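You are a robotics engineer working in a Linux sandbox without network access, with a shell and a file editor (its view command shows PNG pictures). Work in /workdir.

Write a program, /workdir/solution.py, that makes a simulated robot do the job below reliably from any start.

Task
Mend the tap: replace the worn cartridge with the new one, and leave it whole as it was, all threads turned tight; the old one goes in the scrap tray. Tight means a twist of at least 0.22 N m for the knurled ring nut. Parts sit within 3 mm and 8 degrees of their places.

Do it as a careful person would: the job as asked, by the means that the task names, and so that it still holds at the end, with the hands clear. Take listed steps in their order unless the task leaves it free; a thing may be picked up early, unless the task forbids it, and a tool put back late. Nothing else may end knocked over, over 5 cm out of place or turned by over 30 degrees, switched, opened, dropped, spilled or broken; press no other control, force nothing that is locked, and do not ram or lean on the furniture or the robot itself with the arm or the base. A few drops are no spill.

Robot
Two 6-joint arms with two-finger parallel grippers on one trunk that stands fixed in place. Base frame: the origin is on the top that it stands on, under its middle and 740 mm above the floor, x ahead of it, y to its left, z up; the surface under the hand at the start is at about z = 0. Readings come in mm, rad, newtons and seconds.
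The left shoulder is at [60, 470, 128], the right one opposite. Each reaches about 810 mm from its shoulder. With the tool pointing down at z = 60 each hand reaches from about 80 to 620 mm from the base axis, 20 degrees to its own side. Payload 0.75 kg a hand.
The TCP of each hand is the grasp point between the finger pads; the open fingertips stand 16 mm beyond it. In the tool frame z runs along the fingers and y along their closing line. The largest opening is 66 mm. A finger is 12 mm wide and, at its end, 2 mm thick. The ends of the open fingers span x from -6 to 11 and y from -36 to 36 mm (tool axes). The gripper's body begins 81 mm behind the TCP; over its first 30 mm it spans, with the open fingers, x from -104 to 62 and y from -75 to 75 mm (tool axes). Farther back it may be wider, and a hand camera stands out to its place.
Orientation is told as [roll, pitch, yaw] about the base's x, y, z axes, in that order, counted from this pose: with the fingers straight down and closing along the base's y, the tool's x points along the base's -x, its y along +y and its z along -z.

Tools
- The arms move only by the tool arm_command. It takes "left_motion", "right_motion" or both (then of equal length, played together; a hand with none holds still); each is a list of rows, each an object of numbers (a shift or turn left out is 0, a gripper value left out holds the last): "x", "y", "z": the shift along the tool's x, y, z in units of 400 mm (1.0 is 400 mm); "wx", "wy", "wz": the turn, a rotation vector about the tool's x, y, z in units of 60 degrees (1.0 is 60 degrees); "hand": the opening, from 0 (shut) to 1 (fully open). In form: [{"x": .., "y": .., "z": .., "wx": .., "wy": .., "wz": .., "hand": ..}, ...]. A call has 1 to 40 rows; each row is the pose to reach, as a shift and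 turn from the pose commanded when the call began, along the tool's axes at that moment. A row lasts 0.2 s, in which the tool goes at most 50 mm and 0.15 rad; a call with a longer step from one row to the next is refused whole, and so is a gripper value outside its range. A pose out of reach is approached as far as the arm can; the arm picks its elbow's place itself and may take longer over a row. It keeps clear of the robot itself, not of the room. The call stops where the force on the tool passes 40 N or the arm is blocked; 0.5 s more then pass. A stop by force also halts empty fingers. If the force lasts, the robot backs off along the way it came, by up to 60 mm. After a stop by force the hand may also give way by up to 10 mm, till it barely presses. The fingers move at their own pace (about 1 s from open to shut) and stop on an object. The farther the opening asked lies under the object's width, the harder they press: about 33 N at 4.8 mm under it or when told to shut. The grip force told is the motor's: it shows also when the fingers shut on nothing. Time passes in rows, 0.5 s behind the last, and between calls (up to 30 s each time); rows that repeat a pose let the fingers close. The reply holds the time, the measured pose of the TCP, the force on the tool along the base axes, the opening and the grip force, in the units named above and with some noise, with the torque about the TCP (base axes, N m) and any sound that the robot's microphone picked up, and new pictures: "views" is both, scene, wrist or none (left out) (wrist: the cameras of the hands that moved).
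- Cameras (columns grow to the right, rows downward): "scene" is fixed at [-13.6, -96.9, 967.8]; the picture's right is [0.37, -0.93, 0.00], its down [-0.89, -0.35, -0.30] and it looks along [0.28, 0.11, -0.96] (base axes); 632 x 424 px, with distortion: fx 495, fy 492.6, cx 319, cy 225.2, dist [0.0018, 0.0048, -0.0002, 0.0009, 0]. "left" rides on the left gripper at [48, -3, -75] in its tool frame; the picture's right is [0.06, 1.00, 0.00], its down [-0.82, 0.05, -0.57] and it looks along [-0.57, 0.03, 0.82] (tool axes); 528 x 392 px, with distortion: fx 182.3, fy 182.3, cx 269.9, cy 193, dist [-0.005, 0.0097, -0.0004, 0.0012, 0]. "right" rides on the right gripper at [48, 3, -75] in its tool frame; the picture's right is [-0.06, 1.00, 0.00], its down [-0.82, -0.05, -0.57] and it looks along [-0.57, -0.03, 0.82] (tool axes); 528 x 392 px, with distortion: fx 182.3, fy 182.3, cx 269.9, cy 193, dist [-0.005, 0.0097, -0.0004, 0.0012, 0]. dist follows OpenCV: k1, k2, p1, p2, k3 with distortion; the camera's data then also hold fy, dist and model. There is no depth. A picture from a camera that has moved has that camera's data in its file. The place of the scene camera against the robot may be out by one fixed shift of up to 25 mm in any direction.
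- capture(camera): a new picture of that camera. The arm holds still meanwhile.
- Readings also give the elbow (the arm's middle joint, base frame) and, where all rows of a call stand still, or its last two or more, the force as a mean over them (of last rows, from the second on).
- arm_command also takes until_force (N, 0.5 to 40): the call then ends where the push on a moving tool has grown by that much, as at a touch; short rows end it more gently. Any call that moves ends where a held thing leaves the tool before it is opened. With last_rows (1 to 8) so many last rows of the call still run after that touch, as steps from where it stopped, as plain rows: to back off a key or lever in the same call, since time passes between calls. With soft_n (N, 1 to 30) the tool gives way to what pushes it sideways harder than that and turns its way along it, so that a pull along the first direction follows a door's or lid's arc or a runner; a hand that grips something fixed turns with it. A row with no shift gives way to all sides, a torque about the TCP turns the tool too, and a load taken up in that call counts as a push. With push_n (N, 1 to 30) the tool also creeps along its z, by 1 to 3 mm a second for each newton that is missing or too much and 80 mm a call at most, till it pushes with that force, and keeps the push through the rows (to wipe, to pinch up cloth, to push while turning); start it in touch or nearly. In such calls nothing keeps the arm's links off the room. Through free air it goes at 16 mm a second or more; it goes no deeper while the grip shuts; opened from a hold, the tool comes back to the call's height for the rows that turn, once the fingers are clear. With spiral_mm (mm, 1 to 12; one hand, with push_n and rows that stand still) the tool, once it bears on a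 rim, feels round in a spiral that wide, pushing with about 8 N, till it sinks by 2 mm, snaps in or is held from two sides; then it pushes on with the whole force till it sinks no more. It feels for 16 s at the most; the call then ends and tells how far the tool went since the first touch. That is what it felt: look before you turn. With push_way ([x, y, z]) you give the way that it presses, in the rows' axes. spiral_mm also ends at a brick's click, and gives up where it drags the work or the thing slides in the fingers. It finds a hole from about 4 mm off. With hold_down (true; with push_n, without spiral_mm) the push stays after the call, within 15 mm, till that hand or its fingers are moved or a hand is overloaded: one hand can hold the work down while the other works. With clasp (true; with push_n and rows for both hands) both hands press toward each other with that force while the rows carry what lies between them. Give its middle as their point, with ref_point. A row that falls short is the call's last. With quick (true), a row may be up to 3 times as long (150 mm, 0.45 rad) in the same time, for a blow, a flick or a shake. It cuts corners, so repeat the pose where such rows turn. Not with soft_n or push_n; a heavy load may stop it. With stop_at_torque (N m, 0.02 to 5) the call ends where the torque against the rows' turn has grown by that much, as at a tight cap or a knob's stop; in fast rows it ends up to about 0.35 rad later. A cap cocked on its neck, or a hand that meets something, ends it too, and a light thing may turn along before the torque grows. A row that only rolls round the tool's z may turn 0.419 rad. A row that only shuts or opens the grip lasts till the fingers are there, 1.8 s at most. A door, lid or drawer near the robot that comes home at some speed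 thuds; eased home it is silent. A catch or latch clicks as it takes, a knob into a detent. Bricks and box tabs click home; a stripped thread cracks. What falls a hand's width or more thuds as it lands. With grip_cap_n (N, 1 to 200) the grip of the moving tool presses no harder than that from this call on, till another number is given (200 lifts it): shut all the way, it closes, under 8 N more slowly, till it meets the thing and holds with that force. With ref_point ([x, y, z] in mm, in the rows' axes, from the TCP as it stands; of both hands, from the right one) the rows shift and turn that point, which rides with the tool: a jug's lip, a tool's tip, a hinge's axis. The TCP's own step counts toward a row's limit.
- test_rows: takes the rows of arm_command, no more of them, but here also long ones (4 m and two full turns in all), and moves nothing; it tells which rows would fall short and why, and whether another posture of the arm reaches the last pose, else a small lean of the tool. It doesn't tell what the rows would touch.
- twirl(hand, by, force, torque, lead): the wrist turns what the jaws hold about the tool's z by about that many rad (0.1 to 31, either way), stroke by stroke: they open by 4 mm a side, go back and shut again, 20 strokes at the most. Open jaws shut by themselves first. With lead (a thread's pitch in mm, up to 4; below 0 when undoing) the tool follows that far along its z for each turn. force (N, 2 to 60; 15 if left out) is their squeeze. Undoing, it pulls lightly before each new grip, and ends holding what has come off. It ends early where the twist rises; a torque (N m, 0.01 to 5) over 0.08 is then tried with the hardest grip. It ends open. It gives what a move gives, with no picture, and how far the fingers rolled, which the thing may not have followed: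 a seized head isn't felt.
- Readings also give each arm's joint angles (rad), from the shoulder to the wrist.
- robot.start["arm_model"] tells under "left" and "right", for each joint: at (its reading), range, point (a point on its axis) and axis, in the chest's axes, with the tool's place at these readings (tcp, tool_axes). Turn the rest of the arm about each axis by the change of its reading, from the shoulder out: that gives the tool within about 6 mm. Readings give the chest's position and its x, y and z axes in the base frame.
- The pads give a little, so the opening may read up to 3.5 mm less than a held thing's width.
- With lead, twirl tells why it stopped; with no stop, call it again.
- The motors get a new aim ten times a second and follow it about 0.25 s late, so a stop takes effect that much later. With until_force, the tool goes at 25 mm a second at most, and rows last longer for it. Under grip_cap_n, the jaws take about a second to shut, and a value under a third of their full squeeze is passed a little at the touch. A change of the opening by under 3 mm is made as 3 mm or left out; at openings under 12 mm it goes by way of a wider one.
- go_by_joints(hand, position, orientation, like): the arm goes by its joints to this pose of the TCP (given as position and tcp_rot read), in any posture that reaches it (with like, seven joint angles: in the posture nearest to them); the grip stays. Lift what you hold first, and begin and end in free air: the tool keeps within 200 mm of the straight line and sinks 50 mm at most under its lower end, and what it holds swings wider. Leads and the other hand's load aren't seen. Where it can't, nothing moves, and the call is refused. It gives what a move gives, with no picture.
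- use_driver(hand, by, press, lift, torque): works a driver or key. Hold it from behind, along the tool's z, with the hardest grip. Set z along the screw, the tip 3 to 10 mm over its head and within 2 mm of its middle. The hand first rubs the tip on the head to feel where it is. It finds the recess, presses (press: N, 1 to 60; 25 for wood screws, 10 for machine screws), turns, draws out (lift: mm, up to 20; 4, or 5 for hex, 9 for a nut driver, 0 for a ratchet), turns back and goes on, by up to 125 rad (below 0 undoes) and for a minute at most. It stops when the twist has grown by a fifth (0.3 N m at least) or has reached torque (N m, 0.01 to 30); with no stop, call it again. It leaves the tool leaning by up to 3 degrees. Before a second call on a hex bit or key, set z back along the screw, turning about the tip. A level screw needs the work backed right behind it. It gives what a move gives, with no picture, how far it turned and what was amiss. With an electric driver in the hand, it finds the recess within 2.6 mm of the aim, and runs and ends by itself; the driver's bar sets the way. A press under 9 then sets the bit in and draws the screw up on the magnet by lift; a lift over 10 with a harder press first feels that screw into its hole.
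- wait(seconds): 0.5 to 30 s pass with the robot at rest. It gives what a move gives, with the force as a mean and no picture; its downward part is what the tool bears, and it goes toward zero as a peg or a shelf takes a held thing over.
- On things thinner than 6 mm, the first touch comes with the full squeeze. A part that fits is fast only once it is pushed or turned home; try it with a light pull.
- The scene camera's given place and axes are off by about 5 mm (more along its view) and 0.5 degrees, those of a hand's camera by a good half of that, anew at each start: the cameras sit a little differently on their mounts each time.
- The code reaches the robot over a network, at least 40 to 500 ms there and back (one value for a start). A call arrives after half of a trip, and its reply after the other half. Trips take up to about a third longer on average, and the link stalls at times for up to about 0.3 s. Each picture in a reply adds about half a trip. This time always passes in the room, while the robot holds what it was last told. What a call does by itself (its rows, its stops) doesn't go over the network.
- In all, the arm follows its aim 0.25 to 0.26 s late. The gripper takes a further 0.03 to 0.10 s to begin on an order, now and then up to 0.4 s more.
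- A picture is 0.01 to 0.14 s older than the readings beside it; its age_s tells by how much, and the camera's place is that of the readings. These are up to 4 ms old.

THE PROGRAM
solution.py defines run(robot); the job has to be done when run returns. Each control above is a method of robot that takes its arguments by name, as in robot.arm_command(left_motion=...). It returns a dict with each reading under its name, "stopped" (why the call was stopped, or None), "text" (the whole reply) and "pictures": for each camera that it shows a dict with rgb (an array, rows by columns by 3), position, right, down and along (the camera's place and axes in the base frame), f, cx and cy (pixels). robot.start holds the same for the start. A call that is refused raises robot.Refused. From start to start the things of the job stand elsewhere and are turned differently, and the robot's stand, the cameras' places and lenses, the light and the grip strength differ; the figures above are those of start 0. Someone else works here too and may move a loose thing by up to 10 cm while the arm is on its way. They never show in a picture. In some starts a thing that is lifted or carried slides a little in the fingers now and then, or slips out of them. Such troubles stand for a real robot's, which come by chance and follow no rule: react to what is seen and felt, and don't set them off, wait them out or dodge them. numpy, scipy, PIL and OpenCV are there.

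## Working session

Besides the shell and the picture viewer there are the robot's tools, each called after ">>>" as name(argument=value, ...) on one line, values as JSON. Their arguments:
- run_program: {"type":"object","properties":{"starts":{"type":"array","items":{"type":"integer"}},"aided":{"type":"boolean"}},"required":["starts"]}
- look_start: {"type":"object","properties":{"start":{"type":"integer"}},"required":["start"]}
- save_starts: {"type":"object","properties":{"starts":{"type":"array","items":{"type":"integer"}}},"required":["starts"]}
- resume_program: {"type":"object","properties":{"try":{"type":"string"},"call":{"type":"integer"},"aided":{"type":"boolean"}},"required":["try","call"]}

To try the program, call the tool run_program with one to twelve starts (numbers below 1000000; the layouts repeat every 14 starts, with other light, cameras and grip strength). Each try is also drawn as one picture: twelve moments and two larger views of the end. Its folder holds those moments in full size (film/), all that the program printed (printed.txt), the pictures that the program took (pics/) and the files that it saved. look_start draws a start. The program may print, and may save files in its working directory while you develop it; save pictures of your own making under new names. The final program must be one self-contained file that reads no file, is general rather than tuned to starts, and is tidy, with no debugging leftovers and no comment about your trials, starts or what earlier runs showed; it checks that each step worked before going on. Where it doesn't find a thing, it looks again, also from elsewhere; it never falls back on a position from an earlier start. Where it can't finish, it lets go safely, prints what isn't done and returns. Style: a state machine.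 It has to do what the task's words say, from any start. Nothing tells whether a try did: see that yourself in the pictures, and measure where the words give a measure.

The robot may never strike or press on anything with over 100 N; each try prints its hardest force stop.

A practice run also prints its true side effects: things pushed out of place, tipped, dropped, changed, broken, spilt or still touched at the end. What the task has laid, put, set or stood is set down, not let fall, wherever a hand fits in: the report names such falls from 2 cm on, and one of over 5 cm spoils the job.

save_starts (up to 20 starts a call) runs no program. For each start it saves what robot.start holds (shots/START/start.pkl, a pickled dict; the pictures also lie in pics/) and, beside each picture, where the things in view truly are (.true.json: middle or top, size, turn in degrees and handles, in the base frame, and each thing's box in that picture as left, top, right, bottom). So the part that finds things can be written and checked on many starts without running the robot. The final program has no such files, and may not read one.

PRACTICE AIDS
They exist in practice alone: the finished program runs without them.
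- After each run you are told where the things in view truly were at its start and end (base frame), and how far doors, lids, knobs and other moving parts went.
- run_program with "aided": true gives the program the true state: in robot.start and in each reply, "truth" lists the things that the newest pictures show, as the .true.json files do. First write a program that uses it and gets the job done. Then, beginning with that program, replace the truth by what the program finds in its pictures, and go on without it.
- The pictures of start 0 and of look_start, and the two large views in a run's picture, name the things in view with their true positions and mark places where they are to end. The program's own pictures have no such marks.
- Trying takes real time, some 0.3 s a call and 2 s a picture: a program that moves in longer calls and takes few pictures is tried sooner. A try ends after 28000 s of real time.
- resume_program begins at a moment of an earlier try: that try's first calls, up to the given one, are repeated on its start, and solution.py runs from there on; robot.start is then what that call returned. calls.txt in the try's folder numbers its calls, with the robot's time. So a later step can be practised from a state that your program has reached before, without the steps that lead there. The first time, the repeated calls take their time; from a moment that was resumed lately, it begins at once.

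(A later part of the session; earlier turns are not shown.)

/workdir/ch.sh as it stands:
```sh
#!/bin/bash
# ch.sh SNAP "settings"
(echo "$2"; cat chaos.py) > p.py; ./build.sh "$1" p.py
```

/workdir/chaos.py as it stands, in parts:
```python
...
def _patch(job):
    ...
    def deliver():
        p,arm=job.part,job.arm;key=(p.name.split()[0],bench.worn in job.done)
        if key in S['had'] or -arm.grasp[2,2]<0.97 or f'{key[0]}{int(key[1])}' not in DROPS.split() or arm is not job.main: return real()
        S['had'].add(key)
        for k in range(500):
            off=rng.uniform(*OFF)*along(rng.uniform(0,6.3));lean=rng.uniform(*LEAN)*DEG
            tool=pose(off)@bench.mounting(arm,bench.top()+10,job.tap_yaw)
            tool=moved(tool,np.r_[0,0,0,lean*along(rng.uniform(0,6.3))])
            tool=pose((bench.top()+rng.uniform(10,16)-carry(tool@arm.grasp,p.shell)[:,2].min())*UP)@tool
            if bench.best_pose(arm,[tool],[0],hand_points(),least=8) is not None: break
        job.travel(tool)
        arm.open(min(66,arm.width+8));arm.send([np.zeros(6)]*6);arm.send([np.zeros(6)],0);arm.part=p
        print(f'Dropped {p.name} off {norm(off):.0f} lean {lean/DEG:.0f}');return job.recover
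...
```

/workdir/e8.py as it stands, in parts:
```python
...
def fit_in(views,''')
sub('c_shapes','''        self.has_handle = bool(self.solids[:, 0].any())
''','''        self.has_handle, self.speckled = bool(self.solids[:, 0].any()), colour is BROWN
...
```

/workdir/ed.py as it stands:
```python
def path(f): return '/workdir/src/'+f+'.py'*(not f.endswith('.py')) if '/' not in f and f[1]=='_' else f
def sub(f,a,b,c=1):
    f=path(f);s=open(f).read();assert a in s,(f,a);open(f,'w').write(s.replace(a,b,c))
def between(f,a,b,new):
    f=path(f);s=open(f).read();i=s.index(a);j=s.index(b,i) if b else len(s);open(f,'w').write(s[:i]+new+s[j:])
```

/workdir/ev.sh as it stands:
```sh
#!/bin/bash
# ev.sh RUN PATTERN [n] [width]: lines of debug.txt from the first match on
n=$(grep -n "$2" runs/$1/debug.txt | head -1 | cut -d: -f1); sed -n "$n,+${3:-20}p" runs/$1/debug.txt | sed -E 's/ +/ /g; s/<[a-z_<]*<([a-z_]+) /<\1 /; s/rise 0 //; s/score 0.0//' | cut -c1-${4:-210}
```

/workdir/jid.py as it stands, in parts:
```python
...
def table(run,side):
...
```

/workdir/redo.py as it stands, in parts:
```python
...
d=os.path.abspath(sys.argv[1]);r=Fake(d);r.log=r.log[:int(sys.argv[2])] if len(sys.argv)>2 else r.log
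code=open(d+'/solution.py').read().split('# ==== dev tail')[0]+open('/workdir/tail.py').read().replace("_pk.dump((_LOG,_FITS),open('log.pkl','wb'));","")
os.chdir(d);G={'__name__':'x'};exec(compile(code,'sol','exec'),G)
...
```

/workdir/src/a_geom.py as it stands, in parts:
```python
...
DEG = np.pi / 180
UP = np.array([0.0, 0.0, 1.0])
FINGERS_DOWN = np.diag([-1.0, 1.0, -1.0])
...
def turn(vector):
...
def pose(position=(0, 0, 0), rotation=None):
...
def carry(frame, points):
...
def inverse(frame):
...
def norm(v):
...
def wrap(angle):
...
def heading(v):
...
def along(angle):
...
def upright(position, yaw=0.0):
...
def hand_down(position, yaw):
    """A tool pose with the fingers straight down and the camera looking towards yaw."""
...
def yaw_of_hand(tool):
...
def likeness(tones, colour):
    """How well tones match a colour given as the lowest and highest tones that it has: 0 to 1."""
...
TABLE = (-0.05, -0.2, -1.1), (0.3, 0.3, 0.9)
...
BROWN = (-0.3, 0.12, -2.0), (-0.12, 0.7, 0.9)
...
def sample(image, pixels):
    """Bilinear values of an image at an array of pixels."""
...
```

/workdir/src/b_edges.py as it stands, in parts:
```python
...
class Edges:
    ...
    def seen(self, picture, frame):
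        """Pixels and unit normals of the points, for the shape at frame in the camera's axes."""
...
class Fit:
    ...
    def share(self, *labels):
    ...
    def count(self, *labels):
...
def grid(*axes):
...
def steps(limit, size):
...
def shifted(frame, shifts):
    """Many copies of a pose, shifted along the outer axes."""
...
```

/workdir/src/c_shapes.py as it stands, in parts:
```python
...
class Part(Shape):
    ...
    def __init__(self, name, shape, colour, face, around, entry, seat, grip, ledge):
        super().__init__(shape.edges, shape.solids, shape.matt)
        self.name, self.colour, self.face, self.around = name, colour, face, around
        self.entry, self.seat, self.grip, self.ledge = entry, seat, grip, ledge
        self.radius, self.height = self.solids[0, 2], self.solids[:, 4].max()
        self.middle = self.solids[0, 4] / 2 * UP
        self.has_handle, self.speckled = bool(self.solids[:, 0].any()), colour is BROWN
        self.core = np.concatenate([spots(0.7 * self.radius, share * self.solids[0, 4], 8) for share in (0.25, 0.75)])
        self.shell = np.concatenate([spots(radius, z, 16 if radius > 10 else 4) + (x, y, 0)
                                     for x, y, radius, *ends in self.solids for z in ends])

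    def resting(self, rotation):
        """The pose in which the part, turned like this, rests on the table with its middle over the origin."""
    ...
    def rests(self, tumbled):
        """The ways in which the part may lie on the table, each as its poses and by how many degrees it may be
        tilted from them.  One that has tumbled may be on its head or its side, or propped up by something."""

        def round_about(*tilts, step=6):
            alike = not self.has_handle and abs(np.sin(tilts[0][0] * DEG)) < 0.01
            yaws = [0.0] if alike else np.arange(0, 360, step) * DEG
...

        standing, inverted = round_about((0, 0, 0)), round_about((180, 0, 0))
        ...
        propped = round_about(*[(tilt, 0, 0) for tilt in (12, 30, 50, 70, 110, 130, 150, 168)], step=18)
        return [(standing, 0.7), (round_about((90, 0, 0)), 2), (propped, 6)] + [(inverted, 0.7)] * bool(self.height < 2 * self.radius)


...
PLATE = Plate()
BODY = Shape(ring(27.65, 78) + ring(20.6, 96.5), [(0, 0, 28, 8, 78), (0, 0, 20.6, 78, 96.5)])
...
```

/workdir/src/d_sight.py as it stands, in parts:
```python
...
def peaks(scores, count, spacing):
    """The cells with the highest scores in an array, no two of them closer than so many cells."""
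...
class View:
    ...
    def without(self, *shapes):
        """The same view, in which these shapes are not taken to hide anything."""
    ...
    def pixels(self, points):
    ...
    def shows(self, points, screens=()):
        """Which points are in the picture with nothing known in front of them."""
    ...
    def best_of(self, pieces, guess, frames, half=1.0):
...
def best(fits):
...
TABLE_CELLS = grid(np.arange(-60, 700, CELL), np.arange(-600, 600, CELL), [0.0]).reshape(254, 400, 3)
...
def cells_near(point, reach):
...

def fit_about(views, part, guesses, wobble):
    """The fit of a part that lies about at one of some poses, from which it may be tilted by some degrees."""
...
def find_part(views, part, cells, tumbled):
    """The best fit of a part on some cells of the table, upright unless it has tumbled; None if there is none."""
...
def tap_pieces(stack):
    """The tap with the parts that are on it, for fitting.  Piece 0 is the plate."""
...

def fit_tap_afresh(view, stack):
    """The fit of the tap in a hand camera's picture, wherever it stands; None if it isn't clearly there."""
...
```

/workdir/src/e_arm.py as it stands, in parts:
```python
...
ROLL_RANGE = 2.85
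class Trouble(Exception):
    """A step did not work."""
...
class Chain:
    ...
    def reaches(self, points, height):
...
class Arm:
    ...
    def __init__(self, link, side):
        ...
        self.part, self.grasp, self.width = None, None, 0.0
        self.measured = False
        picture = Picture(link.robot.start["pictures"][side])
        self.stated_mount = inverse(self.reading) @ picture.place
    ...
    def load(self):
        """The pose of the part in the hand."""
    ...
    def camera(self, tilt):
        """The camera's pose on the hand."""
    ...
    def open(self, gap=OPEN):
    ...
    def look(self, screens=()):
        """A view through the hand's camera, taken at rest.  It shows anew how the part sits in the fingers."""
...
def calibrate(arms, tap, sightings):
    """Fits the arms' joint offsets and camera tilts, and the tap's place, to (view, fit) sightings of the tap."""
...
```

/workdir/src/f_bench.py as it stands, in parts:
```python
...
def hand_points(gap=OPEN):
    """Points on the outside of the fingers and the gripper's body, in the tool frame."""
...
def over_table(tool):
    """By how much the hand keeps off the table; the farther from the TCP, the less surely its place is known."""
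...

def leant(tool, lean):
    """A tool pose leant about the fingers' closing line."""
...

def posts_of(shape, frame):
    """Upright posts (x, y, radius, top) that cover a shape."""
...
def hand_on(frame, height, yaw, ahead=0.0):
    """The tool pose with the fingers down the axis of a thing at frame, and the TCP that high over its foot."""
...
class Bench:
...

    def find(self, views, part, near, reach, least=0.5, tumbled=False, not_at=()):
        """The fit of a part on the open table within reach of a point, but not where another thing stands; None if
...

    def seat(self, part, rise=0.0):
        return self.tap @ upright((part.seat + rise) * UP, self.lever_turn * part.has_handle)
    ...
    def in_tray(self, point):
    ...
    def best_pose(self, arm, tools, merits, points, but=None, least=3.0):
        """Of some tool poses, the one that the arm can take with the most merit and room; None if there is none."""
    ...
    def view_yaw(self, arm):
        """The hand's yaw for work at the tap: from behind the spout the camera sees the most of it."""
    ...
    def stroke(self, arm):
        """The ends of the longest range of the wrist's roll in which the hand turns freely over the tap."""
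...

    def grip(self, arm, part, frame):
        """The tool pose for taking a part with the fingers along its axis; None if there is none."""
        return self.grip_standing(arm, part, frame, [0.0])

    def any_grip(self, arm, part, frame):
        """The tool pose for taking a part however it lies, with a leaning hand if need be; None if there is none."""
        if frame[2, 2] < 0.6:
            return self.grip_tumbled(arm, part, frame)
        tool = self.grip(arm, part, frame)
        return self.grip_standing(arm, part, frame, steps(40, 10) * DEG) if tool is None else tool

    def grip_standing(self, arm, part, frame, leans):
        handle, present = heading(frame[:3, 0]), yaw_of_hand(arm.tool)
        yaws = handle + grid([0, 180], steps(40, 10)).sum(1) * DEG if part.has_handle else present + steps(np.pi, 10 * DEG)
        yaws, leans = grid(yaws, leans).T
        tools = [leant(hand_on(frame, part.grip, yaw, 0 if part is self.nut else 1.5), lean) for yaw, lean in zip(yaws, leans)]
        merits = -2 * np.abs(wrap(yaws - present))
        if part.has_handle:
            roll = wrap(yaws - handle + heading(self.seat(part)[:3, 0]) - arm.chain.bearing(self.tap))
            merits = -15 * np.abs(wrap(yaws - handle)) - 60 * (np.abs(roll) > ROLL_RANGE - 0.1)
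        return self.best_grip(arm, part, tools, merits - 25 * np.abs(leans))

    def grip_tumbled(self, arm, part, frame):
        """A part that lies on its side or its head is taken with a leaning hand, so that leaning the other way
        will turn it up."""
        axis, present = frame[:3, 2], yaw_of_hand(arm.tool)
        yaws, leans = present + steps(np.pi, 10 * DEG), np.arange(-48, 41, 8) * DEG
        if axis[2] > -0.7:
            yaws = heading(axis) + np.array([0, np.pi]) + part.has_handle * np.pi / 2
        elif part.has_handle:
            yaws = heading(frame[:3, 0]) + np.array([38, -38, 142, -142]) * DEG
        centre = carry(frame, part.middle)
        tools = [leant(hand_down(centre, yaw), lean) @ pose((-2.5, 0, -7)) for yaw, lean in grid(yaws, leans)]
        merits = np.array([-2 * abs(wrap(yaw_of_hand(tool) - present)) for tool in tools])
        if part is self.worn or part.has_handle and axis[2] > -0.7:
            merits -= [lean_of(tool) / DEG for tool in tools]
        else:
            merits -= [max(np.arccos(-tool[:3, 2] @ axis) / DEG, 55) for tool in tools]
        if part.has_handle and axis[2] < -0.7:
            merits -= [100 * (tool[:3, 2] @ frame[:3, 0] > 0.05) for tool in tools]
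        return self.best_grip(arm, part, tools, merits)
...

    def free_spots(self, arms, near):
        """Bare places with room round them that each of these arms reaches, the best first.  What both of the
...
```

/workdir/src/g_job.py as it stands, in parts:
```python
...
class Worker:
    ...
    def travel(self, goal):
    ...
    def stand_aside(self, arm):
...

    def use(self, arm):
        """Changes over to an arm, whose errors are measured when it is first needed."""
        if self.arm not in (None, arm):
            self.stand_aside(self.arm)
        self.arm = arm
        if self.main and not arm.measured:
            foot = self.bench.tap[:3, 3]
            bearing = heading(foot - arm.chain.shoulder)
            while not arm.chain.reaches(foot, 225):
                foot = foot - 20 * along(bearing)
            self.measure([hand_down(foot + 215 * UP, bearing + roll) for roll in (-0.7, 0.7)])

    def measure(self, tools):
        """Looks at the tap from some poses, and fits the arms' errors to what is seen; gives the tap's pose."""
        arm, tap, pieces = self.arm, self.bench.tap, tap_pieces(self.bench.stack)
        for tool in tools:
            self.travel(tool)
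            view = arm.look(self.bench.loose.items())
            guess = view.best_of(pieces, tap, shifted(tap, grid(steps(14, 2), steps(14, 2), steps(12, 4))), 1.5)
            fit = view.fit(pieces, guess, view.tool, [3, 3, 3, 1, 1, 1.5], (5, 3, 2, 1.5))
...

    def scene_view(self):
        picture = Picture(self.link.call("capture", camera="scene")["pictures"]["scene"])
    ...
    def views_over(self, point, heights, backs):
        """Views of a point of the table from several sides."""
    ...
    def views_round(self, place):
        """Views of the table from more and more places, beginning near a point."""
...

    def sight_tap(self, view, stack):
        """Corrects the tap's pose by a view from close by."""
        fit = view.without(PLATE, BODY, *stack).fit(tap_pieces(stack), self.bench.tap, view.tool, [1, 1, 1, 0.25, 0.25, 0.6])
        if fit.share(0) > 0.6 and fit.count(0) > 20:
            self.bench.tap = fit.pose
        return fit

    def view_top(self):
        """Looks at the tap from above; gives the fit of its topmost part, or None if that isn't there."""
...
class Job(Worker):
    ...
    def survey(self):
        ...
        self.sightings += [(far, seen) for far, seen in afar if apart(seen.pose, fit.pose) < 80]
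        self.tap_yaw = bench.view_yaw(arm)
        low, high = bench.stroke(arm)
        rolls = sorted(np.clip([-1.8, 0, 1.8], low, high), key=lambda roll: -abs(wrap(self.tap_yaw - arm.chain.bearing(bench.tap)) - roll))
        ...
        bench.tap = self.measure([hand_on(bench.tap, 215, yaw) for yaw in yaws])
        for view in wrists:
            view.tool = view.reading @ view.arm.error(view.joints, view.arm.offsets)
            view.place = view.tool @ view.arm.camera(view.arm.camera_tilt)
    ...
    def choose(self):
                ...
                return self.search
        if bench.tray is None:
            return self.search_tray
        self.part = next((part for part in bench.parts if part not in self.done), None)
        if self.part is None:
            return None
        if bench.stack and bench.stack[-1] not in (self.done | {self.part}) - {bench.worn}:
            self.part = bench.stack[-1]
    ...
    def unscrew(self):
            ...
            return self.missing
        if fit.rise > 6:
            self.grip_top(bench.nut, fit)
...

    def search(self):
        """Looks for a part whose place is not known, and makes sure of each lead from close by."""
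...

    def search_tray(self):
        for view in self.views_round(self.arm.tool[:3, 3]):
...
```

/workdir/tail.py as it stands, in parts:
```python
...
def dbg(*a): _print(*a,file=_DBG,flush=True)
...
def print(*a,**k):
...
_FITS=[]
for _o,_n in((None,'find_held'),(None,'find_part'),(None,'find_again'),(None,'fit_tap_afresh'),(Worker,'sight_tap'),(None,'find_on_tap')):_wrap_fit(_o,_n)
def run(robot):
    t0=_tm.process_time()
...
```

```bash
cd /workdir; cat > fd.sh <<'E'
#!/bin/bash
# fd.sh RUN PATTERN [n]: states and fits only
n=$(grep -n "$2" runs/$1/debug.txt | head -1 | cut -d: -f1); sed -n "$n,\$p" runs/$1/debug.txt | grep "=====\|find_\|limit\|blocked" | grep -v " choose \| deliver " | head -${3:-30} | sed -E 's/ +/ /g; s/===== //; s/rise 0 //; s/share \[[^]]*\] //; s/ cartridge//; s/yaw [-0-9.]* //' | cut -c1-${4:-170}
E
chmod +x fd.sh; ./fd.sh 029_start4 "Dropped lever" 90; grep -n "limit" runs/029_start4/debug.txt | cut -c1-300
```

```text
Dropped lever off 7 lean 4
69 s recover lever
72 s take_off lever
 find_on_tap ['lever'] [217.9 -51.7 123.4] axis [ 1. 0. 100.] 4v 163 rise -1.1 score 0.03 ('TRUE', [354.0, -74.0, 13.0], 180)
97 s missing lever
Setback: the lever is not where it was
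97 s recover lever
102 s search lever
 find_part ['lever'] [367.5 -44.5 21.3] axis [ 2. -0. -100.] 1v 123 score 0.69 ('TRUE', [354.0, -74.0, 13.0], 180)
 find_part ['lever'] [363.1 -45.8 23.1] axis [ -2. 1. -100.] 3v 112 score 0.65 ('TRUE', [354.0, -74.0, 13.0], 180)
136 s take_off shroud
 find_on_tap ['shroud'] [217.3 -51.4 78.5] axis [ -0. 0. 100.] 1v 70 rise -0.08 score 0.74 ('TRUE', [215.0, -50.0, 99.0], 0)
 find_on_tap ['shroud'] [217.3 -51.5 78.1] axis [ -0. 0. 100.] 1v 70 rise -0.28 score 0.73 ('TRUE', [215.0, -50.0, 99.0], 0)
178 s lift_off shroud
Dropped shroud off 5 lean 2
196 s recover shroud
199 s take_off shroud
 find_on_tap ['shroud'] [219.2 -51.3 104.9] axis [47. 29. 83.] 4v 72 rise 26.52 score 0.67 ('TRUE', [227.0, -43.0, 123.0], 34)
245 s lift_off shroud
 find_held ['shroud'] [ 5.9 0.5 29.1] axis [-15. -4. -99.] 1v 54 score 0.91 ('TRUE', [227.0, -43.0, 161.0], 31)
249 s park shroud
 find_held ['shroud'] [ 6.6 0.6 28.5] axis [-16. -4. -99.] 1v 54 score 0.86 ('TRUE', [113.0, -170.0, 54.0], 1)
266 s unscrew ring nut
 find_on_tap ['ring nut'] [217. -51.7 86.5] axis [ 0. 0. 100.] 1v 103 rise 0.37 score 0.73 ('TRUE', [215.0, -50.0, 100.0], 0)
 find_on_tap ['ring nut'] [216.9 -51.7 86.6] axis [ 0. 0. 100.] 1v 103 rise 0.11 score 0.72 ('TRUE', [215.0, -50.0, 100.0], 0)
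330 s lift_off ring nut
Dropped ring nut off 2 lean 2
354 s recover ring nut
358 s unscrew ring nut
 find_on_tap ['ring nut'] [217.5 -51.8 90.5] axis [ -0. -0. 100.] 4v 106 rise 4.14 score 0.69 ('TRUE', [215.0, -50.0, 104.0], 0)
160 406.1 roll<unscrew r 14 [0. 0. 0.] -309 | [180.9 -57.4 107.6] 18 F [-3.7 -2.2 -0.3] Tz -0.06 gap 0.0 stopped in row 7 (right hand): the force on the tool passed its l
Setback: the ring nut slipped in the fingers
406 s recover ring nut
409 s unscrew ring nut
 find_on_tap ['ring nut'] [217.3 -51.8 90.8] axis [ -0. 0. 100.] 4v 105 rise 4.59 score 0.67 ('TRUE', [215.0, -50.0, 104.0], 0)
460 s lift_off ring nut
468 s park ring nut
 find_held ['ring nut'] [-0.3 -0.1 18.8] axis [ 1. -0. -100.] 1v 81 score 0.8 ('TRUE', [188.0, -243.0, 48.0], 1)
484 s take_off worn
 find_on_tap ['worn'] [217.3 -51.6 78.4] axis [ 0. 0. 100.] 1v 111 rise -0.28 score 0.29 ('TRUE', [215.0, -50.0, 109.0], 0)
 find_on_tap ['worn'] [217.4 -51.5 79.3] axis [ 0. 1. 100.] 1v 114 rise 0.71 score 0.31 ('TRUE', [215.0, -50.0, 109.0], 0)
503 s lift_off worn
Dropped worn off 1 lean 1
516 s recover worn
519 s take_off worn
 find_on_tap ['worn'] [221.8 -41.6 98. ] axis [-37. -77. 52.] 4v 139 rise 18.95 score 0.42 ('TRUE', [208.0, -63.0, 113.0], 60)
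581 s lift_off worn
 find_held ['worn'] [15. 0.4 -2.3] axis [-86. -3. 52.] 1v 53 score 0.58 ('TRUE', [209.0, -64.0, 138.0], 60)
584 s scrap worn
 find_held ['worn'] [14.9 0.1 -1.9] axis [-86. -2. 51.] 1v 53 score 0.51 ('TRUE', [227.0, -409.0, 80.0], 62)
603 s check_tray worn
 find_part ['worn'] [ 218.6 -395.8 20.2] axis [-46. -89. 8.] 1v 137 score 0.57 ('TRUE', [204.0, -419.0, 22.0], 90)
604 s fetch new
 find_again ['new'] [ 277.3 -229.4 1.7] axis [ -1. 1. 100.] 1v 141 score 0.8 ('TRUE', [277.0, -227.0, 31.0], 0)
 find_held ['new'] [ 0.6 -0.2 39. ] axis [ 1. -0. -100.] 1v 115 score 0.78 ('TRUE', [277.0, -227.0, 51.0], 0)
Dropped new off 13 lean 3
640 s recover new
643 s check_seat new
 find_on_tap ['new'] [217.5 -52. 74.5] axis [ 0. -0. 100.] 4v 116 rise -4.43 score 0.01 ('TRUE', [499.0, -153.0, 18.0], 90)
668 s missing new
Setback: the new is not where it was
668 s recover new
683 s search new
 find_part ['new'] [ 474.8 -138.2 44.5] axis [ 40. -49. -77.] 1v 82 score 0.42 ('TRUE', [499.0, -153.0, 18.0], 90)
 find_part ['new'] [ 494.2 -124.8 14.3] axis [ 22. -98. 1.] 3v 143 score 0.55 ('TRUE', [499.0, -153.0, 18.0], 90)
723 s fetch new
Setback: no hand can get at the new
723 s recover new
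741 s fetch new
Setback: no hand can get at the new
741 s recover new
743 s fetch new
Setback: no hand can get at the new
743 s recover new
746 s fetch new
Setback: no hand can get at the new
746 s recover new
748 s fetch new
Setback: no hand can get at the new
Not done: these are not in their places: new, ring nut, shroud, lever.
cpu 164
235:160 406.1 roll<unscrew r 14 [0. 0. 0.] -309  | [180.9 -57.4 107.6] 18  F [-3.7 -2.2 -0.3] Tz -0.06 gap 0.0 stopped in row 7 (right hand): the force on the tool passed its limit at 52 N (the readings are from after the stop); the commanded pose is now the me stops so far: 1, the hardest at 52 N s
```

View /workdir/runs/029_start3/film.png

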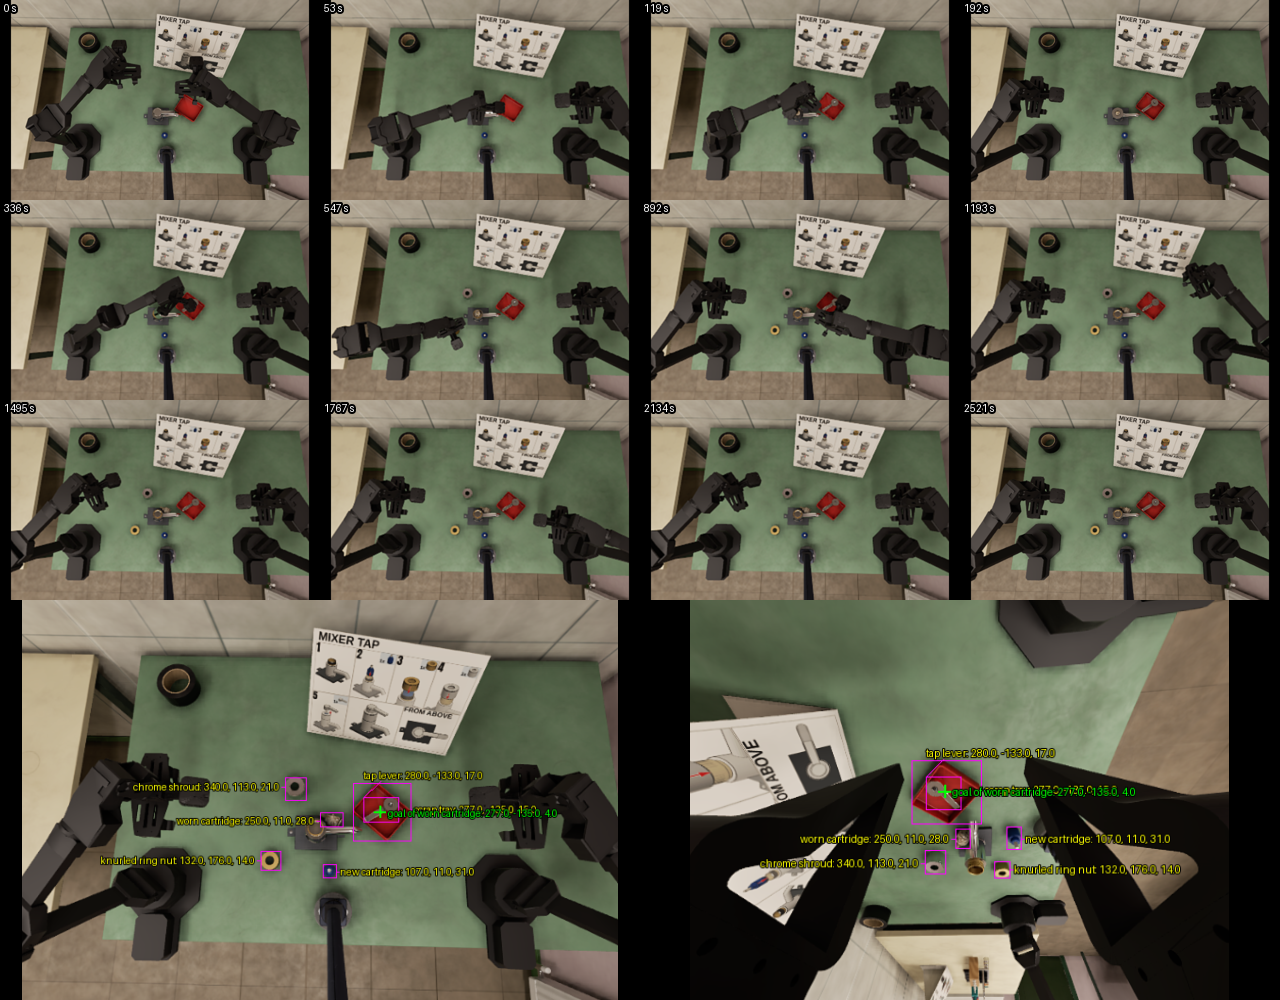

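```bash
cd /workdir && ./ev.sh 029_start4 "^15[2] " 14 200; ./fd.sh 029_start3 "Dropped lever" 200 | grep -v "find_held\|lift_off\|recover" | cut -c1-140 | awk 'NR<22 || NR%4==0' | head -45
```

```text
152 380.8 go<unscrew r 18 [16.2 25.9 -0.4] 126 | [219.6 -52.2 188.7] -75 tcp@tap [ 0.1 2.5 188.9] [1.1 0.4] F [ 4.7 11.3 2.9] Tz 0.03 gap 66.0 
153 381.9 go<unscrew r 2 [ 1. -2.2 0.1] 10 | [216.4 -51.5 189. ] -86 tcp@tap [ -0.7 -0.7 189.1] [0.7 0.2] F [ 3.9 10.6 1.5] Tz 0.02 gap 66.0 
154 382.9 look<unscrew r 1 [0. 0. 0.] 0 | [216.3 -51.5 189.2] -86 tcp@tap [ -0.7 -0.8 189.3] [0.7 0.2] F [3.5 9.9 1.5] Tz 0.01 gap 66.0 
 sight_tap [] [217.5 -51.9 0.4] axis [ 0. 0. 100.] 1v yaw -89.7 share [0.99, 0.81, 0.83] 181 score 0.8 
 find_on_tap ['ring nut'] [217.5 -51.8 90.5] axis [ -0. -0. 100.] 4v yaw -97.9 share [0.84] 106 rise 4.14 score 0.69 ('TRUE', [215.0, -50.0, 104.0], 0)
155 398.4 go<unscrew r 2 [-1.6 4.4 19.8] -1 | [218. -51.8 173.3] -86 tcp@tap [ 0.3 0.4 172.9] [-0.3 0.3] F [3.1 7. 1.9] Tz 0.01 gap 66.0 
156 399.8 go<unscrew r 3 [-0.5 1. 42.6] 0 | [218.6 -51.4 139. ] -85 tcp@tap [ -0.2 1.1 138.7] [ 0.1 -0.3] F [0.5 1.4 3.7] Tz 0.03 gap 66.0 
157 401.2 go<unscrew r 3 [ 0. -1.5 22.7] 0 | [217. -51.7 114.5] -85 tcp@tap [ 0.1 -0.6 114.1] [0.4 0.1] F [0.6 0.2 3.2] Tz 0.01 gap 66.0 
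158 402.2 step<unscrew r 1 [-0.9 2.5 4.9] 0 | [217.3 -52.3 109.6] -85 tcp@tap [ 0.6 -0.2 109.2] [0.3 0.1] F [0.2 1.1 4. ] Tz -0.04 gap 66.0 
159 404.1 close_on<unscrew r 1 [0. 0. 0.] 0 | [217. -52.3 108.7] -85 tcp@tap [ 0.6 -0.5 108.3] [0.3 0.1] F [-1.9 -5.1 4.7] Tz 0.04 gap 47.2 
160 406.1 roll<unscrew r 14 [0. 0. 0.] -309 | [180.9 -57.4 107.6] 18 F [-3.7 -2.2 -0.3] Tz -0.06 gap 0.0 stopped in row 7 (right hand): the force on the tool passed its limit at 52 N (the readings are
===== Setback: the ring nut slipped in the fingers
===== 406 s recover ring nut
161 407.5 go<recover r 3 [ -0.4 -0.1 -36.8] 0 | [191.6 -57.9 134.9] 17 F [ 1.1 1.6 -4.1] Tz -0.02 gap 0.0 stops so far: 1, the hardest at 52 N
162 409.2 open<recover r 1 [0. 0. 0.] 0 | [192.3 -57.9 138.2] 17 F [-0.7 -0.8 -4.3] Tz -0.01 gap 66.0 stops so far: 1, the hardest at 52 N
Dropped lever off 7 lean 4
62 s take_off lever
 find_on_tap ['lever'] [208.1 47.4 133.7] axis [ 1. -1. 100.] 4v 164 rise 9.07 score 0.06 ('TRUE', [276.0, -130.0, 17.0], 180)
82 s missing lever
Setback: the lever is not where it was
87 s search lever
 find_part ['lever'] [ 467.4 -121.9 29.1] axis [ 0. -0. -100.] 1v 102 score 0.27 ('TRUE', [276.0, -130.0, 17.0], 180)
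 find_part ['lever'] [ 493. -126.6 35.1] axis [-87. 48. -9.] 1v 164 score 0.25 ('TRUE', [276.0, -130.0, 17.0], 180)
 find_part ['lever'] [ 242.7 -111.8 21.4] axis [ 0. -1. -100.] 1v 93 score 0.32 ('TRUE', [276.0, -130.0, 17.0], 180)
 find_part ['lever'] [253.4 -94.5 18.9] axis [ 1. 0. -100.] 3v 109 score 0.14 ('TRUE', [276.0, -130.0, 17.0], 180)
 find_part ['lever'] [ 284.7 -161.6 31.5] axis [ -0. 0. -100.] 1v 133 score 0.71 ('TRUE', [276.0, -130.0, 17.0], 180)
 find_part ['lever'] [ 294.7 -154.6 29. ] axis [ 2. 1. -100.] 3v 100 score 0.64 ('TRUE', [276.0, -130.0, 17.0], 180)
216 s take_off shroud
 find_on_tap ['shroud'] [208. 47.5 79.2] axis [ 0. -0. 100.] 1v 72 rise 0.5 score 0.17 ('TRUE', [215.0, 50.0, 99.0], 0)
 find_on_tap ['shroud'] [212.3 51.2 78.6] axis [ 3. -3. 100.] 4v 69 rise -0.07 score 0.78 ('TRUE', [215.0, 50.0, 99.0], 0)
Dropped shroud off 6 lean 12
303 s take_off shroud
 find_on_tap ['shroud'] [213.9 47.6 107. ] axis [ 13. -59. 79.] 4v 72 rise 28.31 score 0.57 ('TRUE', [218.0, 34.0, 123.0], 37)
346 s park shroud
362 s unscrew ring nut
 find_on_tap ['ring nut'] [207.6 47.3 90.1] axis [ -0. -0. 100.] 1v 105 rise 3.39 score 0.13 ('TRUE', [215.0, 50.0, 100.0], 0)
481 s unscrew ring nut
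 find_on_tap ['worn'] [207.7 47.4 85.8] axis [ -0. -1. 100.] 1v 117 rise 7.1 score 0.07 ('TRUE', [214.0, 49.0, 110.0], 2)
 find_on_tap ['worn'] [214.4 50. 75.9] axis [ -0. -1. 100.] 4v 114 rise -2.73 score 0.1 ('TRUE', [250.0, 11.0, 28.0], 89)
 find_part ['worn'] [-57.4 -67.4 63.9] axis [-47. -46. -75.] 1v 70 score 0.23 ('TRUE', [250.0, 11.0, 28.0], 89)
 find_part ['worn'] [336.6 374.2 60.1] axis [ 20. -17. -97.] 1v 83 score 0.21 ('TRUE', [250.0, 11.0, 28.0], 89)
 find_part ['worn'] [248.1 15.9 49.1] axis [-28. -75. -60.] 1v 79 score 0.34 ('TRUE', [250.0, 11.0, 28.0], 89)
 find_part ['worn'] [232.7 -92.8 16.6] axis [ 77. -63. 12.] 1v 131 score 0.12 ('TRUE', [250.0, 11.0, 28.0], 89)
 find_part ['worn'] [ 485. -170.3 29.1] axis [16. 99. -4.] 1v 120 score 0.28 ('TRUE', [250.0, 11.0, 28.0], 89)
 find_part ['worn'] [-63.7 210.3 50.4] axis [-51. -68. -52.] 1v 85 score 0.06 ('TRUE', [250.0, 11.0, 28.0], 89)
 find_part ['worn'] None
 find_part ['worn'] [ 230. -102.6 27.3] axis [ 77. -63. -1.] 1v 133 score 0.16 ('TRUE', [250.0, 11.0, 28.0], 89)
 find_part ['worn'] [ 473.3 -161. 58.1] axis [ 49. 18. -85.] 1v 71 score 0.1 ('TRUE', [250.0, 11.0, 28.0], 89)
 find_on_tap ['worn'] [216.7 52.4 108.7] axis [ 2. -21. -98.] 4v 36 rise 29.7 score 0.2 ('TRUE', [250.0, 11.0, 28.0], 89)
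 find_part ['worn'] [-56.9 -66.9 63.7] axis [-52. -42. -75.] 1v 72 score 0.27 ('TRUE', [250.0, 11.0, 28.0], 89)
 find_part ['worn'] [ 143.3 -342.3 69.9] axis [-15. -51. -85.] 1v 96 score 0.2 ('TRUE', [250.0, 11.0, 28.0], 89)
 find_part ['worn'] [235.7 -15.5 27.9] axis [46. 89. 1.] 3v 149 score 0.33 ('TRUE', [250.0, 11.0, 28.0], 89)
 find_part ['worn'] [236.2 -92.2 17.7] axis [ 77. -64. -1.] 1v 109 score 0.09 ('TRUE', [250.0, 11.0, 28.0], 89)
 find_part ['worn'] [-52.1 338.6 50.7] axis [-56. -42. -71.] 1v 125 score 0.06 ('TRUE', [250.0, 11.0, 28.0], 89)
 find_part ['worn'] [473.7 90. 67.5] axis [ 55. 35. -76.] 1v 40 score 0.04 ('TRUE', [250.0, 11.0, 28.0], 89)
 find_part ['ring nut'] [125.4 172.6 -3.9] axis [ 1. 1. 100.] 1v 116 score 0.85 ('TRUE', [132.0, 176.0, 14.0], 0)
 find_part ['ring nut'] [128.1 165.9 3. ] axis [ 0. -1. 100.] 1v 113 score 0.84 ('TRUE', [132.0, 176.0, 14.0], 0)
 find_part ['worn'] [ 45.2 -77.4 56.2] axis [-21. 68. -70.] 1v 87 score 0.22 ('TRUE', [250.0, 11.0, 28.0], 89)
1873 s missing worn
 find_part ['worn'] [255.7 -12. 23.2] axis [-92. 39. 4.] 1v 68 score 0.27 ('TRUE', [250.0, 11.0, 28.0], 89)
```

```bash
cd /workdir && grep "sight_tap\|=====.*s  \(take_off\|unscrew\|search\)\|measure" runs/029_start3/debug.txt | sed -E 's/ +/ /g; s/axis.*yaw//' | cut -c1-110 | head -34; python3 - <<'E'
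import pickle
L,F=pickle.load(open('/workdir/runs/029_start4/log.pkl','rb'))
for k in(159,160):
    r=L[k][2];print(r['text'][:1500] if k==160 else r['right_joint angles'],r['left_position'])
for k,(n,a,r) in enumerate(L[:150]):
    if n=='arm_command' and 'right_motion' in a and len(a['right_motion'])==14 and abs(a['right_motion'][-1]['wz'])>4: print(k,L[k-1][2]['right_position'],r['right_position'],r['right_contact_force'],r['right_finger_gap'])
E
```

```text
8 18.9 go<travel<measure<survey l 7 [ 13.3 -10.7 36.3] -34 | [204.4 45.6 213.9] 32 tcp@tap [ -0.5 -0.4 213.9] 
9 19.7 look<measure<survey l 1 [0. 0. 0.] 0 | [204.4 45.7 213.7] 32 tcp@tap [ -0.5 -0.4 213.7] [-0.5 0. ] F [ 
10 24.5 go<travel<measure<survey l 18 [ 3. -3.4 5. ] 122 | [205.6 45.9 217.4] -87 tcp@tap [ -0.8 0.7 217.4] [-
11 27.7 go<travel<measure<survey l 13 [ 1.9 -2.1 -5.8] 87 | [205.9 45.5 214.9] -174 tcp@tap [ -0.4 1.1 214.9] 
12 28.5 look<measure<survey l 1 [0. 0. 0.] 0 | [205.9 45.6 214.9] -174 tcp@tap [ -0.5 1.1 214.9] [-0.1 0.2] F 
13 32.5 go<travel<measure<survey l 14 [-1. 1.5 2. ] -82 | [203.9 45. 215.5] -92 tcp@tap [ 0.1 -0.9 215.5] [0.2
14 33.3 look<measure<survey l 1 [0. 0. 0.] 0 | [203.8 45.1 215.5] -92 tcp@tap [ 0. -1. 215.5] [0.2 0.2] F [ 2.
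 sight_tap [] [207.7 47.9 0. ]  -90.2 share [1.0, 0.09, 0.83] 114 rise 0 score 0.78 
 sight_tap [] [207.9 47.9 0.5]  -90.0 share [1.0, 0.09, 0.63, 0.83] 277 rise 0 score 0.75 
===== 42 s take_off lever
 sight_tap [] [207.9 47.8 0.6]  -90.1 share [1.0, 0.09, 0.67] 114 rise 0 score 0.75 
 sight_tap [] [208. 47.8 0.8]  -89.9 share [1.0, 0.0, 0.7, 0.83] 277 rise 0 score 0.74 
===== 62 s take_off lever
 sight_tap [] [208. 47.1 0.6]  -90.1 share [0.9, 0.11, 1.0] 136 rise 0 score 0.68 
 sight_tap [] [208.2 47.9 0.4]  -90.1 share [1.0, 0.53, 0.81] 141 rise 0 score 0.72 
 sight_tap [] [208.3 48.3 -0.1]  -89.8 share [1.0, 0.22, 0.62] 115 rise 0 score 0.67 
 sight_tap [] [207.8 47.6 0.7]  -90.0 share [1.0, 0.09, 0.81] 121 rise 0 score 0.8 
===== 87 s search lever
50 138.8 go<travel<measure<use<views_over<search r 13 [-348.7 25.7 101.3] 57 | [199. 12.7 208.4] 34 F [ -3. -1
51 139.7 look<measure<use<views_over<search r 1 [0. 0. 0.] 0 | [199. 13.4 208.5] 34 F [ -3.2 -13.8 -5.4] Tz 0.
52 143.7 go<travel<measure<use<views_over<search r 13 [ 2.2 -16.6 -24.9] -80 | [197.3 7.4 213.9] 114 F [-0.1 0
53 144.5 look<measure<use<views_over<search r 1 [0. 0. 0.] 0 | [197. 7.5 214.2] 114 F [-0.3 1.7 -2.3] Tz -0.05
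===== 216 s take_off shroud
 sight_tap [] [208.9 47.6 0.6]  -90.0 share [0.0, 0.4, 0.38] 137 rise 0 score 0.06 
 sight_tap [] [208.8 50.3 -0. ]  -89.8 share [0.42, 0.44, 0.54] 162 rise 0 score 0.18 
 sight_tap [] [208.9 50.2 0.4]  -89.6 share [0.34, 0.5, 0.33] 164 rise 0 score 0.02 
 sight_tap [] [210.8 49.2 1.5]  -90.6 share [0.44, 0.62] 126 rise 0 score 0.38 
 sight_tap [] [208.3 50.1 1.8]  -89.5 share [0.31, 0.21, 0.3] 151 rise 0 score 0.1 
===== 303 s take_off shroud
 sight_tap [] [208.6 49.7 0.6]  -89.6 share [0.41, 0.38, 0.45] 164 rise 0 score 0.23 
 sight_tap [] [209.9 50.4 0.7]  -89.3 share [0.34, 0.37, 0.33] 163 rise 0 score 0.19 
 sight_tap [] [208.4 49.3 0.6]  -90.4 share [0.32, 0.0, 0.35] 128 rise 0 score 0.14 
 sight_tap [] [207.7 50.1 1.1]  -89.6 share [0.28, 0.42, 0.09] 150 rise 0 score 0.07 
===== 362 s unscrew ring nut
[1.206, 0.342, 0.0, 1.492, 0.028, 1.311, 2.63] [218.8, 330.2, 297.3]
t: 406.1
left_position: [218.8, 330.2, 297.3]
left_tcp_rot: [0.001, 0.011, -1.578]
left_contact_force: [0.4, 0.8, 0.3]
left_wrist_torque: [-0.02, 0.01, 0.01]
left_finger_gap: 66.0
left_finger_force: 0.1
left_joint angles: [0.731, -0.454, 0.0, 1.778, -0.01, 1.824, -0.85]
left_elbow: [2.0, 522.0, 424.0]
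right_position: [177.4, -57.2, 111.7]
right_tcp_rot: [-0.022, 0.087, 0.368]
right_contact_force: [-3.7, -2.2, -0.3]
right_wrist_torque: [0.19, -0.11, -0.06]
right_finger_gap: 0.0
right_finger_force: 22.1
right_joint angles: [1.269, 0.333, 0.0, 1.511, 0.054, 1.37, 0.887]
right_elbow: [106.0, -322.0, 391.9]
right joints allow a turn about the tool's z of: [2.094, -3.84]
chest position: [-0.0, 0.1, 127.8]
chest axes: [[1.0, 0.0, 0.0], [0.0, 1.0, 0.0], [0.0, 0.0, 1.0]]
stops so far: 1, the hardest at 52 N
stopped in row 7 (right hand): the force on the tool passed its limit at 52 N (the readings are from after the stop); the commanded pose is now the measured one [218.8, 330.2, 297.3]
110 [213.3, -51.7, 108.7] [213.5, -51.4, 109.4] [2.0, 3.6, 11.6] 48.5
114 [213.1, -52.3, 109.2] [213.5, -53.1, 108.1] [-2.2, -6.9, -0.8] 65.5
119 [213.3, -51.2, 112.1] [213.6, -51.2, 113.1] [1.0, 4.1, 0.2] 48.6
123 [213.8, -50.8, 114.7] [213.8, -51.5, 112.3] [-0.2, 2.2, 1.7] 66.0
125 [213.5, -51.4, 112.2] [213.5, -51.3, 113.2] [-3.2, -5.0, 5.9] 47.2
129 [213.5, -52.0, 113.6] [214.1, -52.5, 113.5] [-1.6, -3.4, -0.4] 66.0
131 [213.7, -52.5, 113.5] [212.9, -51.7, 114.4] [-0.6, -2.8, 0.9] 48.5
```

```bash
cd /workdir && cat > e9.py <<'E'
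from ed import *
sub('d_sight','''def fit_about(''','''def changed_places(before, after, cells):
    """The places, among some cells of the table, where something has turned up between two views of one camera."""
    points = TABLE_CELLS + 16 * UP
    old, new = (sample(view.picture.tones, after.pixels(points)) for view in (before, after))
    change = np.clip((np.abs(new - old) / [0.06, 0.15, 0.35]).max(-1) - 0.6, 0, 1) * (1 - likeness(new, TABLE))
    scores = ndimage.gaussian_filter(change * before.shows(points) * after.shows(points), 4) * cells
    return [TABLE_CELLS[cell] for cell in peaks(scores, 3, 14) if scores[cell] > 0.15]


def fit_about(''')
sub('d_sight','''def fit_tap_afresh(''','''def fit_tap(view, stack, tap):
    """The fit of the tap in a hand camera's picture, near a pose; None if it isn't clearly there."""
    view, pieces = view.without(PLATE, BODY, *stack), tap_pieces(stack)
    fit = view.fit(pieces, tap, view.tool, [1, 1, 1, 0.25, 0.25, 0.6])
    if fit.share(0) < 0.85:
        guess = view.best_of(pieces, tap, shifted(tap, grid(steps(14, 2), steps(14, 2), steps(12, 4))), 1.5)
        fit = best([fit, view.fit(pieces, guess, view.tool, [3, 3, 3, 1, 1, 1.5], (5, 3, 2, 1.5))])
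    return fit if fit.share(0) > 0.6 and fit.count(0) > 20 else None


def fit_tap_afresh(''')
between('f_bench','    def find(self, views','    def seat(','''    def cells_for(self, part, near, reach, not_at=()):
        """The cells of the open table within reach of a point, but for those where another thing stands."""
        cells = self.open & cells_near(near, reach) & ~cells_near(self.tap[:3, 3], 36)
        for place in list(not_at) + [carry(frame, other.middle) for other, frame in self.loose.items() if other is not part]:
            cells &= ~cells_near(place, 30)
        return cells

    def find(self, views, part, near, reach, least=0.5, tumbled=False, not_at=()):
        """The fit of a part on those cells; None if none has the least score."""
        fit = find_part(views, part, self.cells_for(part, near, reach, not_at), tumbled)
        return fit if fit and fit.score > least else None

''')
between('f_bench','    def grip(self, arm','    def free_spots(','''    def grip(self, arm, part, frame):
        """The tool pose for taking a standing part with the fingers along its axis; None if there is none."""
        handle, present = heading(frame[:3, 0]), yaw_of_hand(arm.tool)
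        yaws = handle + grid([0, 180], steps(40, 10)).sum(1) * DEG if part.has_handle else present + steps(np.pi, 10 * DEG)
        merits = -2 * np.abs(wrap(yaws - present))
        if part.has_handle:
            roll = wrap(yaws - handle + heading(self.seat(part)[:3, 0]) - arm.chain.bearing(self.tap))
            merits = -15 * np.abs(wrap(yaws - handle)) - 60 * (np.abs(roll) > ROLL_RANGE - 0.1)
        return self.best_grip(arm, part, [hand_on(frame, part.grip, yaw, 0 if part is self.nut else 1.5) for yaw in yaws], merits)

    def any_grip(self, arm, part, frame):
        """The tool pose for taking a part however it lies; None if there is none.  One that is on its side or its
        head is taken with a leaning hand, so that leaning the other way will turn it up."""
        tool = self.grip(arm, part, frame) if frame[2, 2] > 0.6 else None
        if tool is not None:
            return tool
        handle, axis, tools, merits = frame[:3, 0] * part.has_handle, frame[:3, 2], [], []
        for lean in grid(steps(48, 6), steps(48, 6), [0]):
            way = turn(lean * DEG) @ -UP
            crooked = np.arccos(np.clip(-way @ axis, -1, 1)) / DEG
            across, lengthwise = np.cross(way, axis), axis - way * (way @ axis)
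            for closing in [across, -across] + [lengthwise, -lengthwise] * bool(abs(crooked - 90) < 5 and part.squat):
                if norm(lean) < 50 and norm(closing) > 0.05 and abs(closing @ handle) < 0.65 * norm(closing):
                    closing = closing / norm(closing)
                    tools.append(pose(carry(frame, part.middle), np.c_[np.cross(closing, way), closing, way]) @ pose((-2.5, 0, -7)))
                    merits.append(-0.3 * norm(lean) - 2 * abs(wrap(yaw_of_hand(tools[-1]) - yaw_of_hand(arm.tool)))
                                  - max(crooked, 50) * (part is not self.worn) - 25 * abs(closing @ axis)
                                  - 60 * (crooked > 100 and way @ handle > 0.05))
        return self.best_grip(arm, part, tools, np.array(merits))

    def best_grip(self, arm, part, tools, merits):
        """The best of some grips, each raised a little if it is too near the table."""
        lifts = np.array([max(-over_table(tool), 0) for tool in tools])
        fair = [k for k, tool in enumerate(tools) if lifts[k] < 7 and arm.chain.reaches(tool[:3, 3], 110)]
        return self.best_pose(arm, [pose(lifts[k] * UP) @ tools[k] for k in fair], (merits - lifts)[fair], hand_points(), part, -3.0)

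    def placing(self, arm, spot, room=18.0):
        """The tool pose at which the part in the hand touches a spot; None if there is no room.  The hand leans so
        as to stand the part up or, if that is too far, to lay it on its side."""
        part, way = arm.part, np.cross(arm.grasp[:3, 2], -UP)
        crooked = np.arccos(np.clip(-arm.grasp[2, 2], -1, 1)) / DEG
        tilt = 0 if crooked < (55 if part is self.worn else 100) else 180 if crooked > 155 else 60 if part.has_handle else 90
        for lean in np.linspace(np.clip(crooked - tilt, -56, 56) * DEG, 0, 20):
            rotation = FINGERS_DOWN @ turn(way / (norm(way) + 1e-9) * lean)
            tool = part.resting(rotation @ arm.grasp[:3, :3]) @ inverse(arm.grasp)
            if abs(lean) < 8 * DEG or over_table(tool) > 0:
                break
        yaws = yaw_of_hand(arm.tool) + steps(np.pi, 15 * DEG)
        tools = [upright(spot, yaw) @ tool for yaw in yaws]
        merits = -4 * np.abs(wrap(yaws - yaw_of_hand(arm.tool)))
        if part.has_handle:
            merits -= [15 * abs(wrap(heading((each @ arm.grasp)[:3, 0]) - heading(self.tap[:3, 0]))) for each in tools]
        points = np.r_[hand_points(arm.gap + 16), carry(arm.grasp, part.shell)]
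        return self.best_pose(arm, tools, merits, points, least=0.0 if self.in_tray(spot) else room)

''')
between('f_bench','def leant(','def posts_of(','')
sub('c_shapes','''        self.has_handle, self.speckled = bool(self.solids[:, 0].any()), colour is BROWN
''','''        self.has_handle, self.squat, self.speckled = bool(self.solids[:, 0].any()), bool(self.height < 2 * self.radius), colour is BROWN
''')
sub('c_shapes','[(inverted, 0.7)] * bool(self.height < 2 * self.radius)','[(inverted, 0.7)] * self.squat')
sub('e_arm','''        self.measured = False
''','')
between('g_job','    def use(self, arm):','    def scene_view(','''    def use(self, arm):
        if self.arm not in (None, arm):
            self.stand_aside(self.arm)
        self.arm = arm

    def measure(self, arm, tools):
        """Looks at the tap from some poses, and fits the arms' errors and the tap's place to all that has been seen."""
        bench = self.bench
        self.use(arm)
        for tool in tools:
            self.travel(tool)
            view, pieces = arm.look(), tap_pieces(bench.stack)
            fit = fit_tap(view, bench.stack, bench.tap)
            fit = fit and view.fit(pieces, fit.pose, view.tool, [3, 3, 3, 1, 1, 1.5])
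            if fit and fit.share() > 0.6:
                self.sightings.append((view, fit))
                bench.tap = calibrate(self.arms, bench.tap, self.sightings)

''')
between('g_job','    def sight_tap(','    def view_top(','''    def sight_tap(self, view, stack):
        """Corrects the tap's pose by a view from close by."""
        fit = fit_tap(view, stack, self.bench.tap)
        if fit:
            self.bench.tap = fit.pose

''')
between('g_job','''        self.tap_yaw = bench.view_yaw(arm)
''','''        for view in wrists:
''','''        self.tap_yaw, bearing = bench.view_yaw(arm), arm.chain.bearing(bench.tap)
        rolls = sorted(np.clip([-1.8, 0, 1.8], *bench.stroke(arm)), key=lambda roll: -abs(wrap(self.tap_yaw - bearing) - roll))
        self.measure(arm, [hand_on(bench.tap, 215, yaw) for yaw in (bearing + rolls[0], bearing + rolls[1], self.tap_yaw)])
        other = next(each for each in self.arms if each is not arm)
        bearing = other.chain.bearing(bench.tap)
        while not other.chain.reaches(foot, 225):
            foot = foot - 20 * along(bearing)
        self.measure(other, [hand_down(foot + 215 * UP, bearing + roll) for roll in (-0.7, 0.7)])
''')
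sub('g_job','''        if bench.tray is None:
            return self.search_tray
''','''        if bench.tray is None:
            return self.search_tray
        for self.part, frame in bench.loose.items():
            if self.part is not bench.worn and (self.part in self.fallen or frame[2, 2] < 0.9):
                return self.fetch
''')
sub('g_job','if fit.rise > 6:','if fit.rise > 3 or fit.crooked:')
between('g_job','    def search(self):','    def search_tray(','''    def leads(self, tried):
        """Places where the lost part may lie, each with the score that is enough to believe it: first where the
        table has changed since the start, then what looks like the part in more and more views."""
        bench, part = self.bench, self.part
        for arm in self.arms:
            self.stand_aside(arm)
        places = changed_places(bench.views[2], self.scene_view(), bench.cells_for(part, self.last_place, 600, tried))
        for number, place in enumerate(places, 1):
            yield place, 0.3 if number == len(places) else 0.5
        for view in self.views_round(self.last_place):
            lead = bench.find([view], part, self.last_place, 450, 0.3, True, tried)
            if lead:
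                yield carry(lead.pose, part.middle), 0.45

    def search(self):
        """Looks for a part whose place is not known, and makes sure of each lead from close by."""
        bench, part, tried, fits = self.bench, self.part, list(self.duds), []
        self.fallen.add(part)
        for place, enough in self.leads(tried):
            bench.loose[part] = upright(place * [1, 1, 0])
            close = list(self.views_over(place, [100, 135, 170], [20, 60, -20]))
            del bench.loose[part]
            tried.append(place)
            fits += filter(None, [close and bench.find(close, part, place, 50, 0.25, True)])
            if fits and best(fits).score > enough:
                break
        if not fits:
            bench.stack.append(part)
            self.duds.clear()
            raise Trouble(f"the {part.name} is not found on the table")
        bench.loose[part] = best(fits).pose
        return self.choose

''')
sub('/workdir/tail.py',"(Worker,'sight_tap')","(None,'fit_tap')")
sub('/workdir/tail.py',"def run(robot):","_cp=changed_places\ndef changed_places(*a):\n    r=_cp(*a);dbg('       find_changed',r);return r\ndef run(robot):")
E
python3 e9.py && python3 lint.py; ./ch.sh "" "SEED=1;DROPS='lever0 shroud0 ring0 worn0 new1 ring1 shroud1 lever1';OFF=(0,14);LEAN=(0,30)"; sed -i 's/^        p,arm=job.part,job.arm;key/        p,arm=job.part,job.arm;dbg("   find_ deliver",(arm.grasp[:3,2]*100).round());key/' chaos.py
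```

```text
undefined self in top
undefined part in top
2117 lines; longest 141
```

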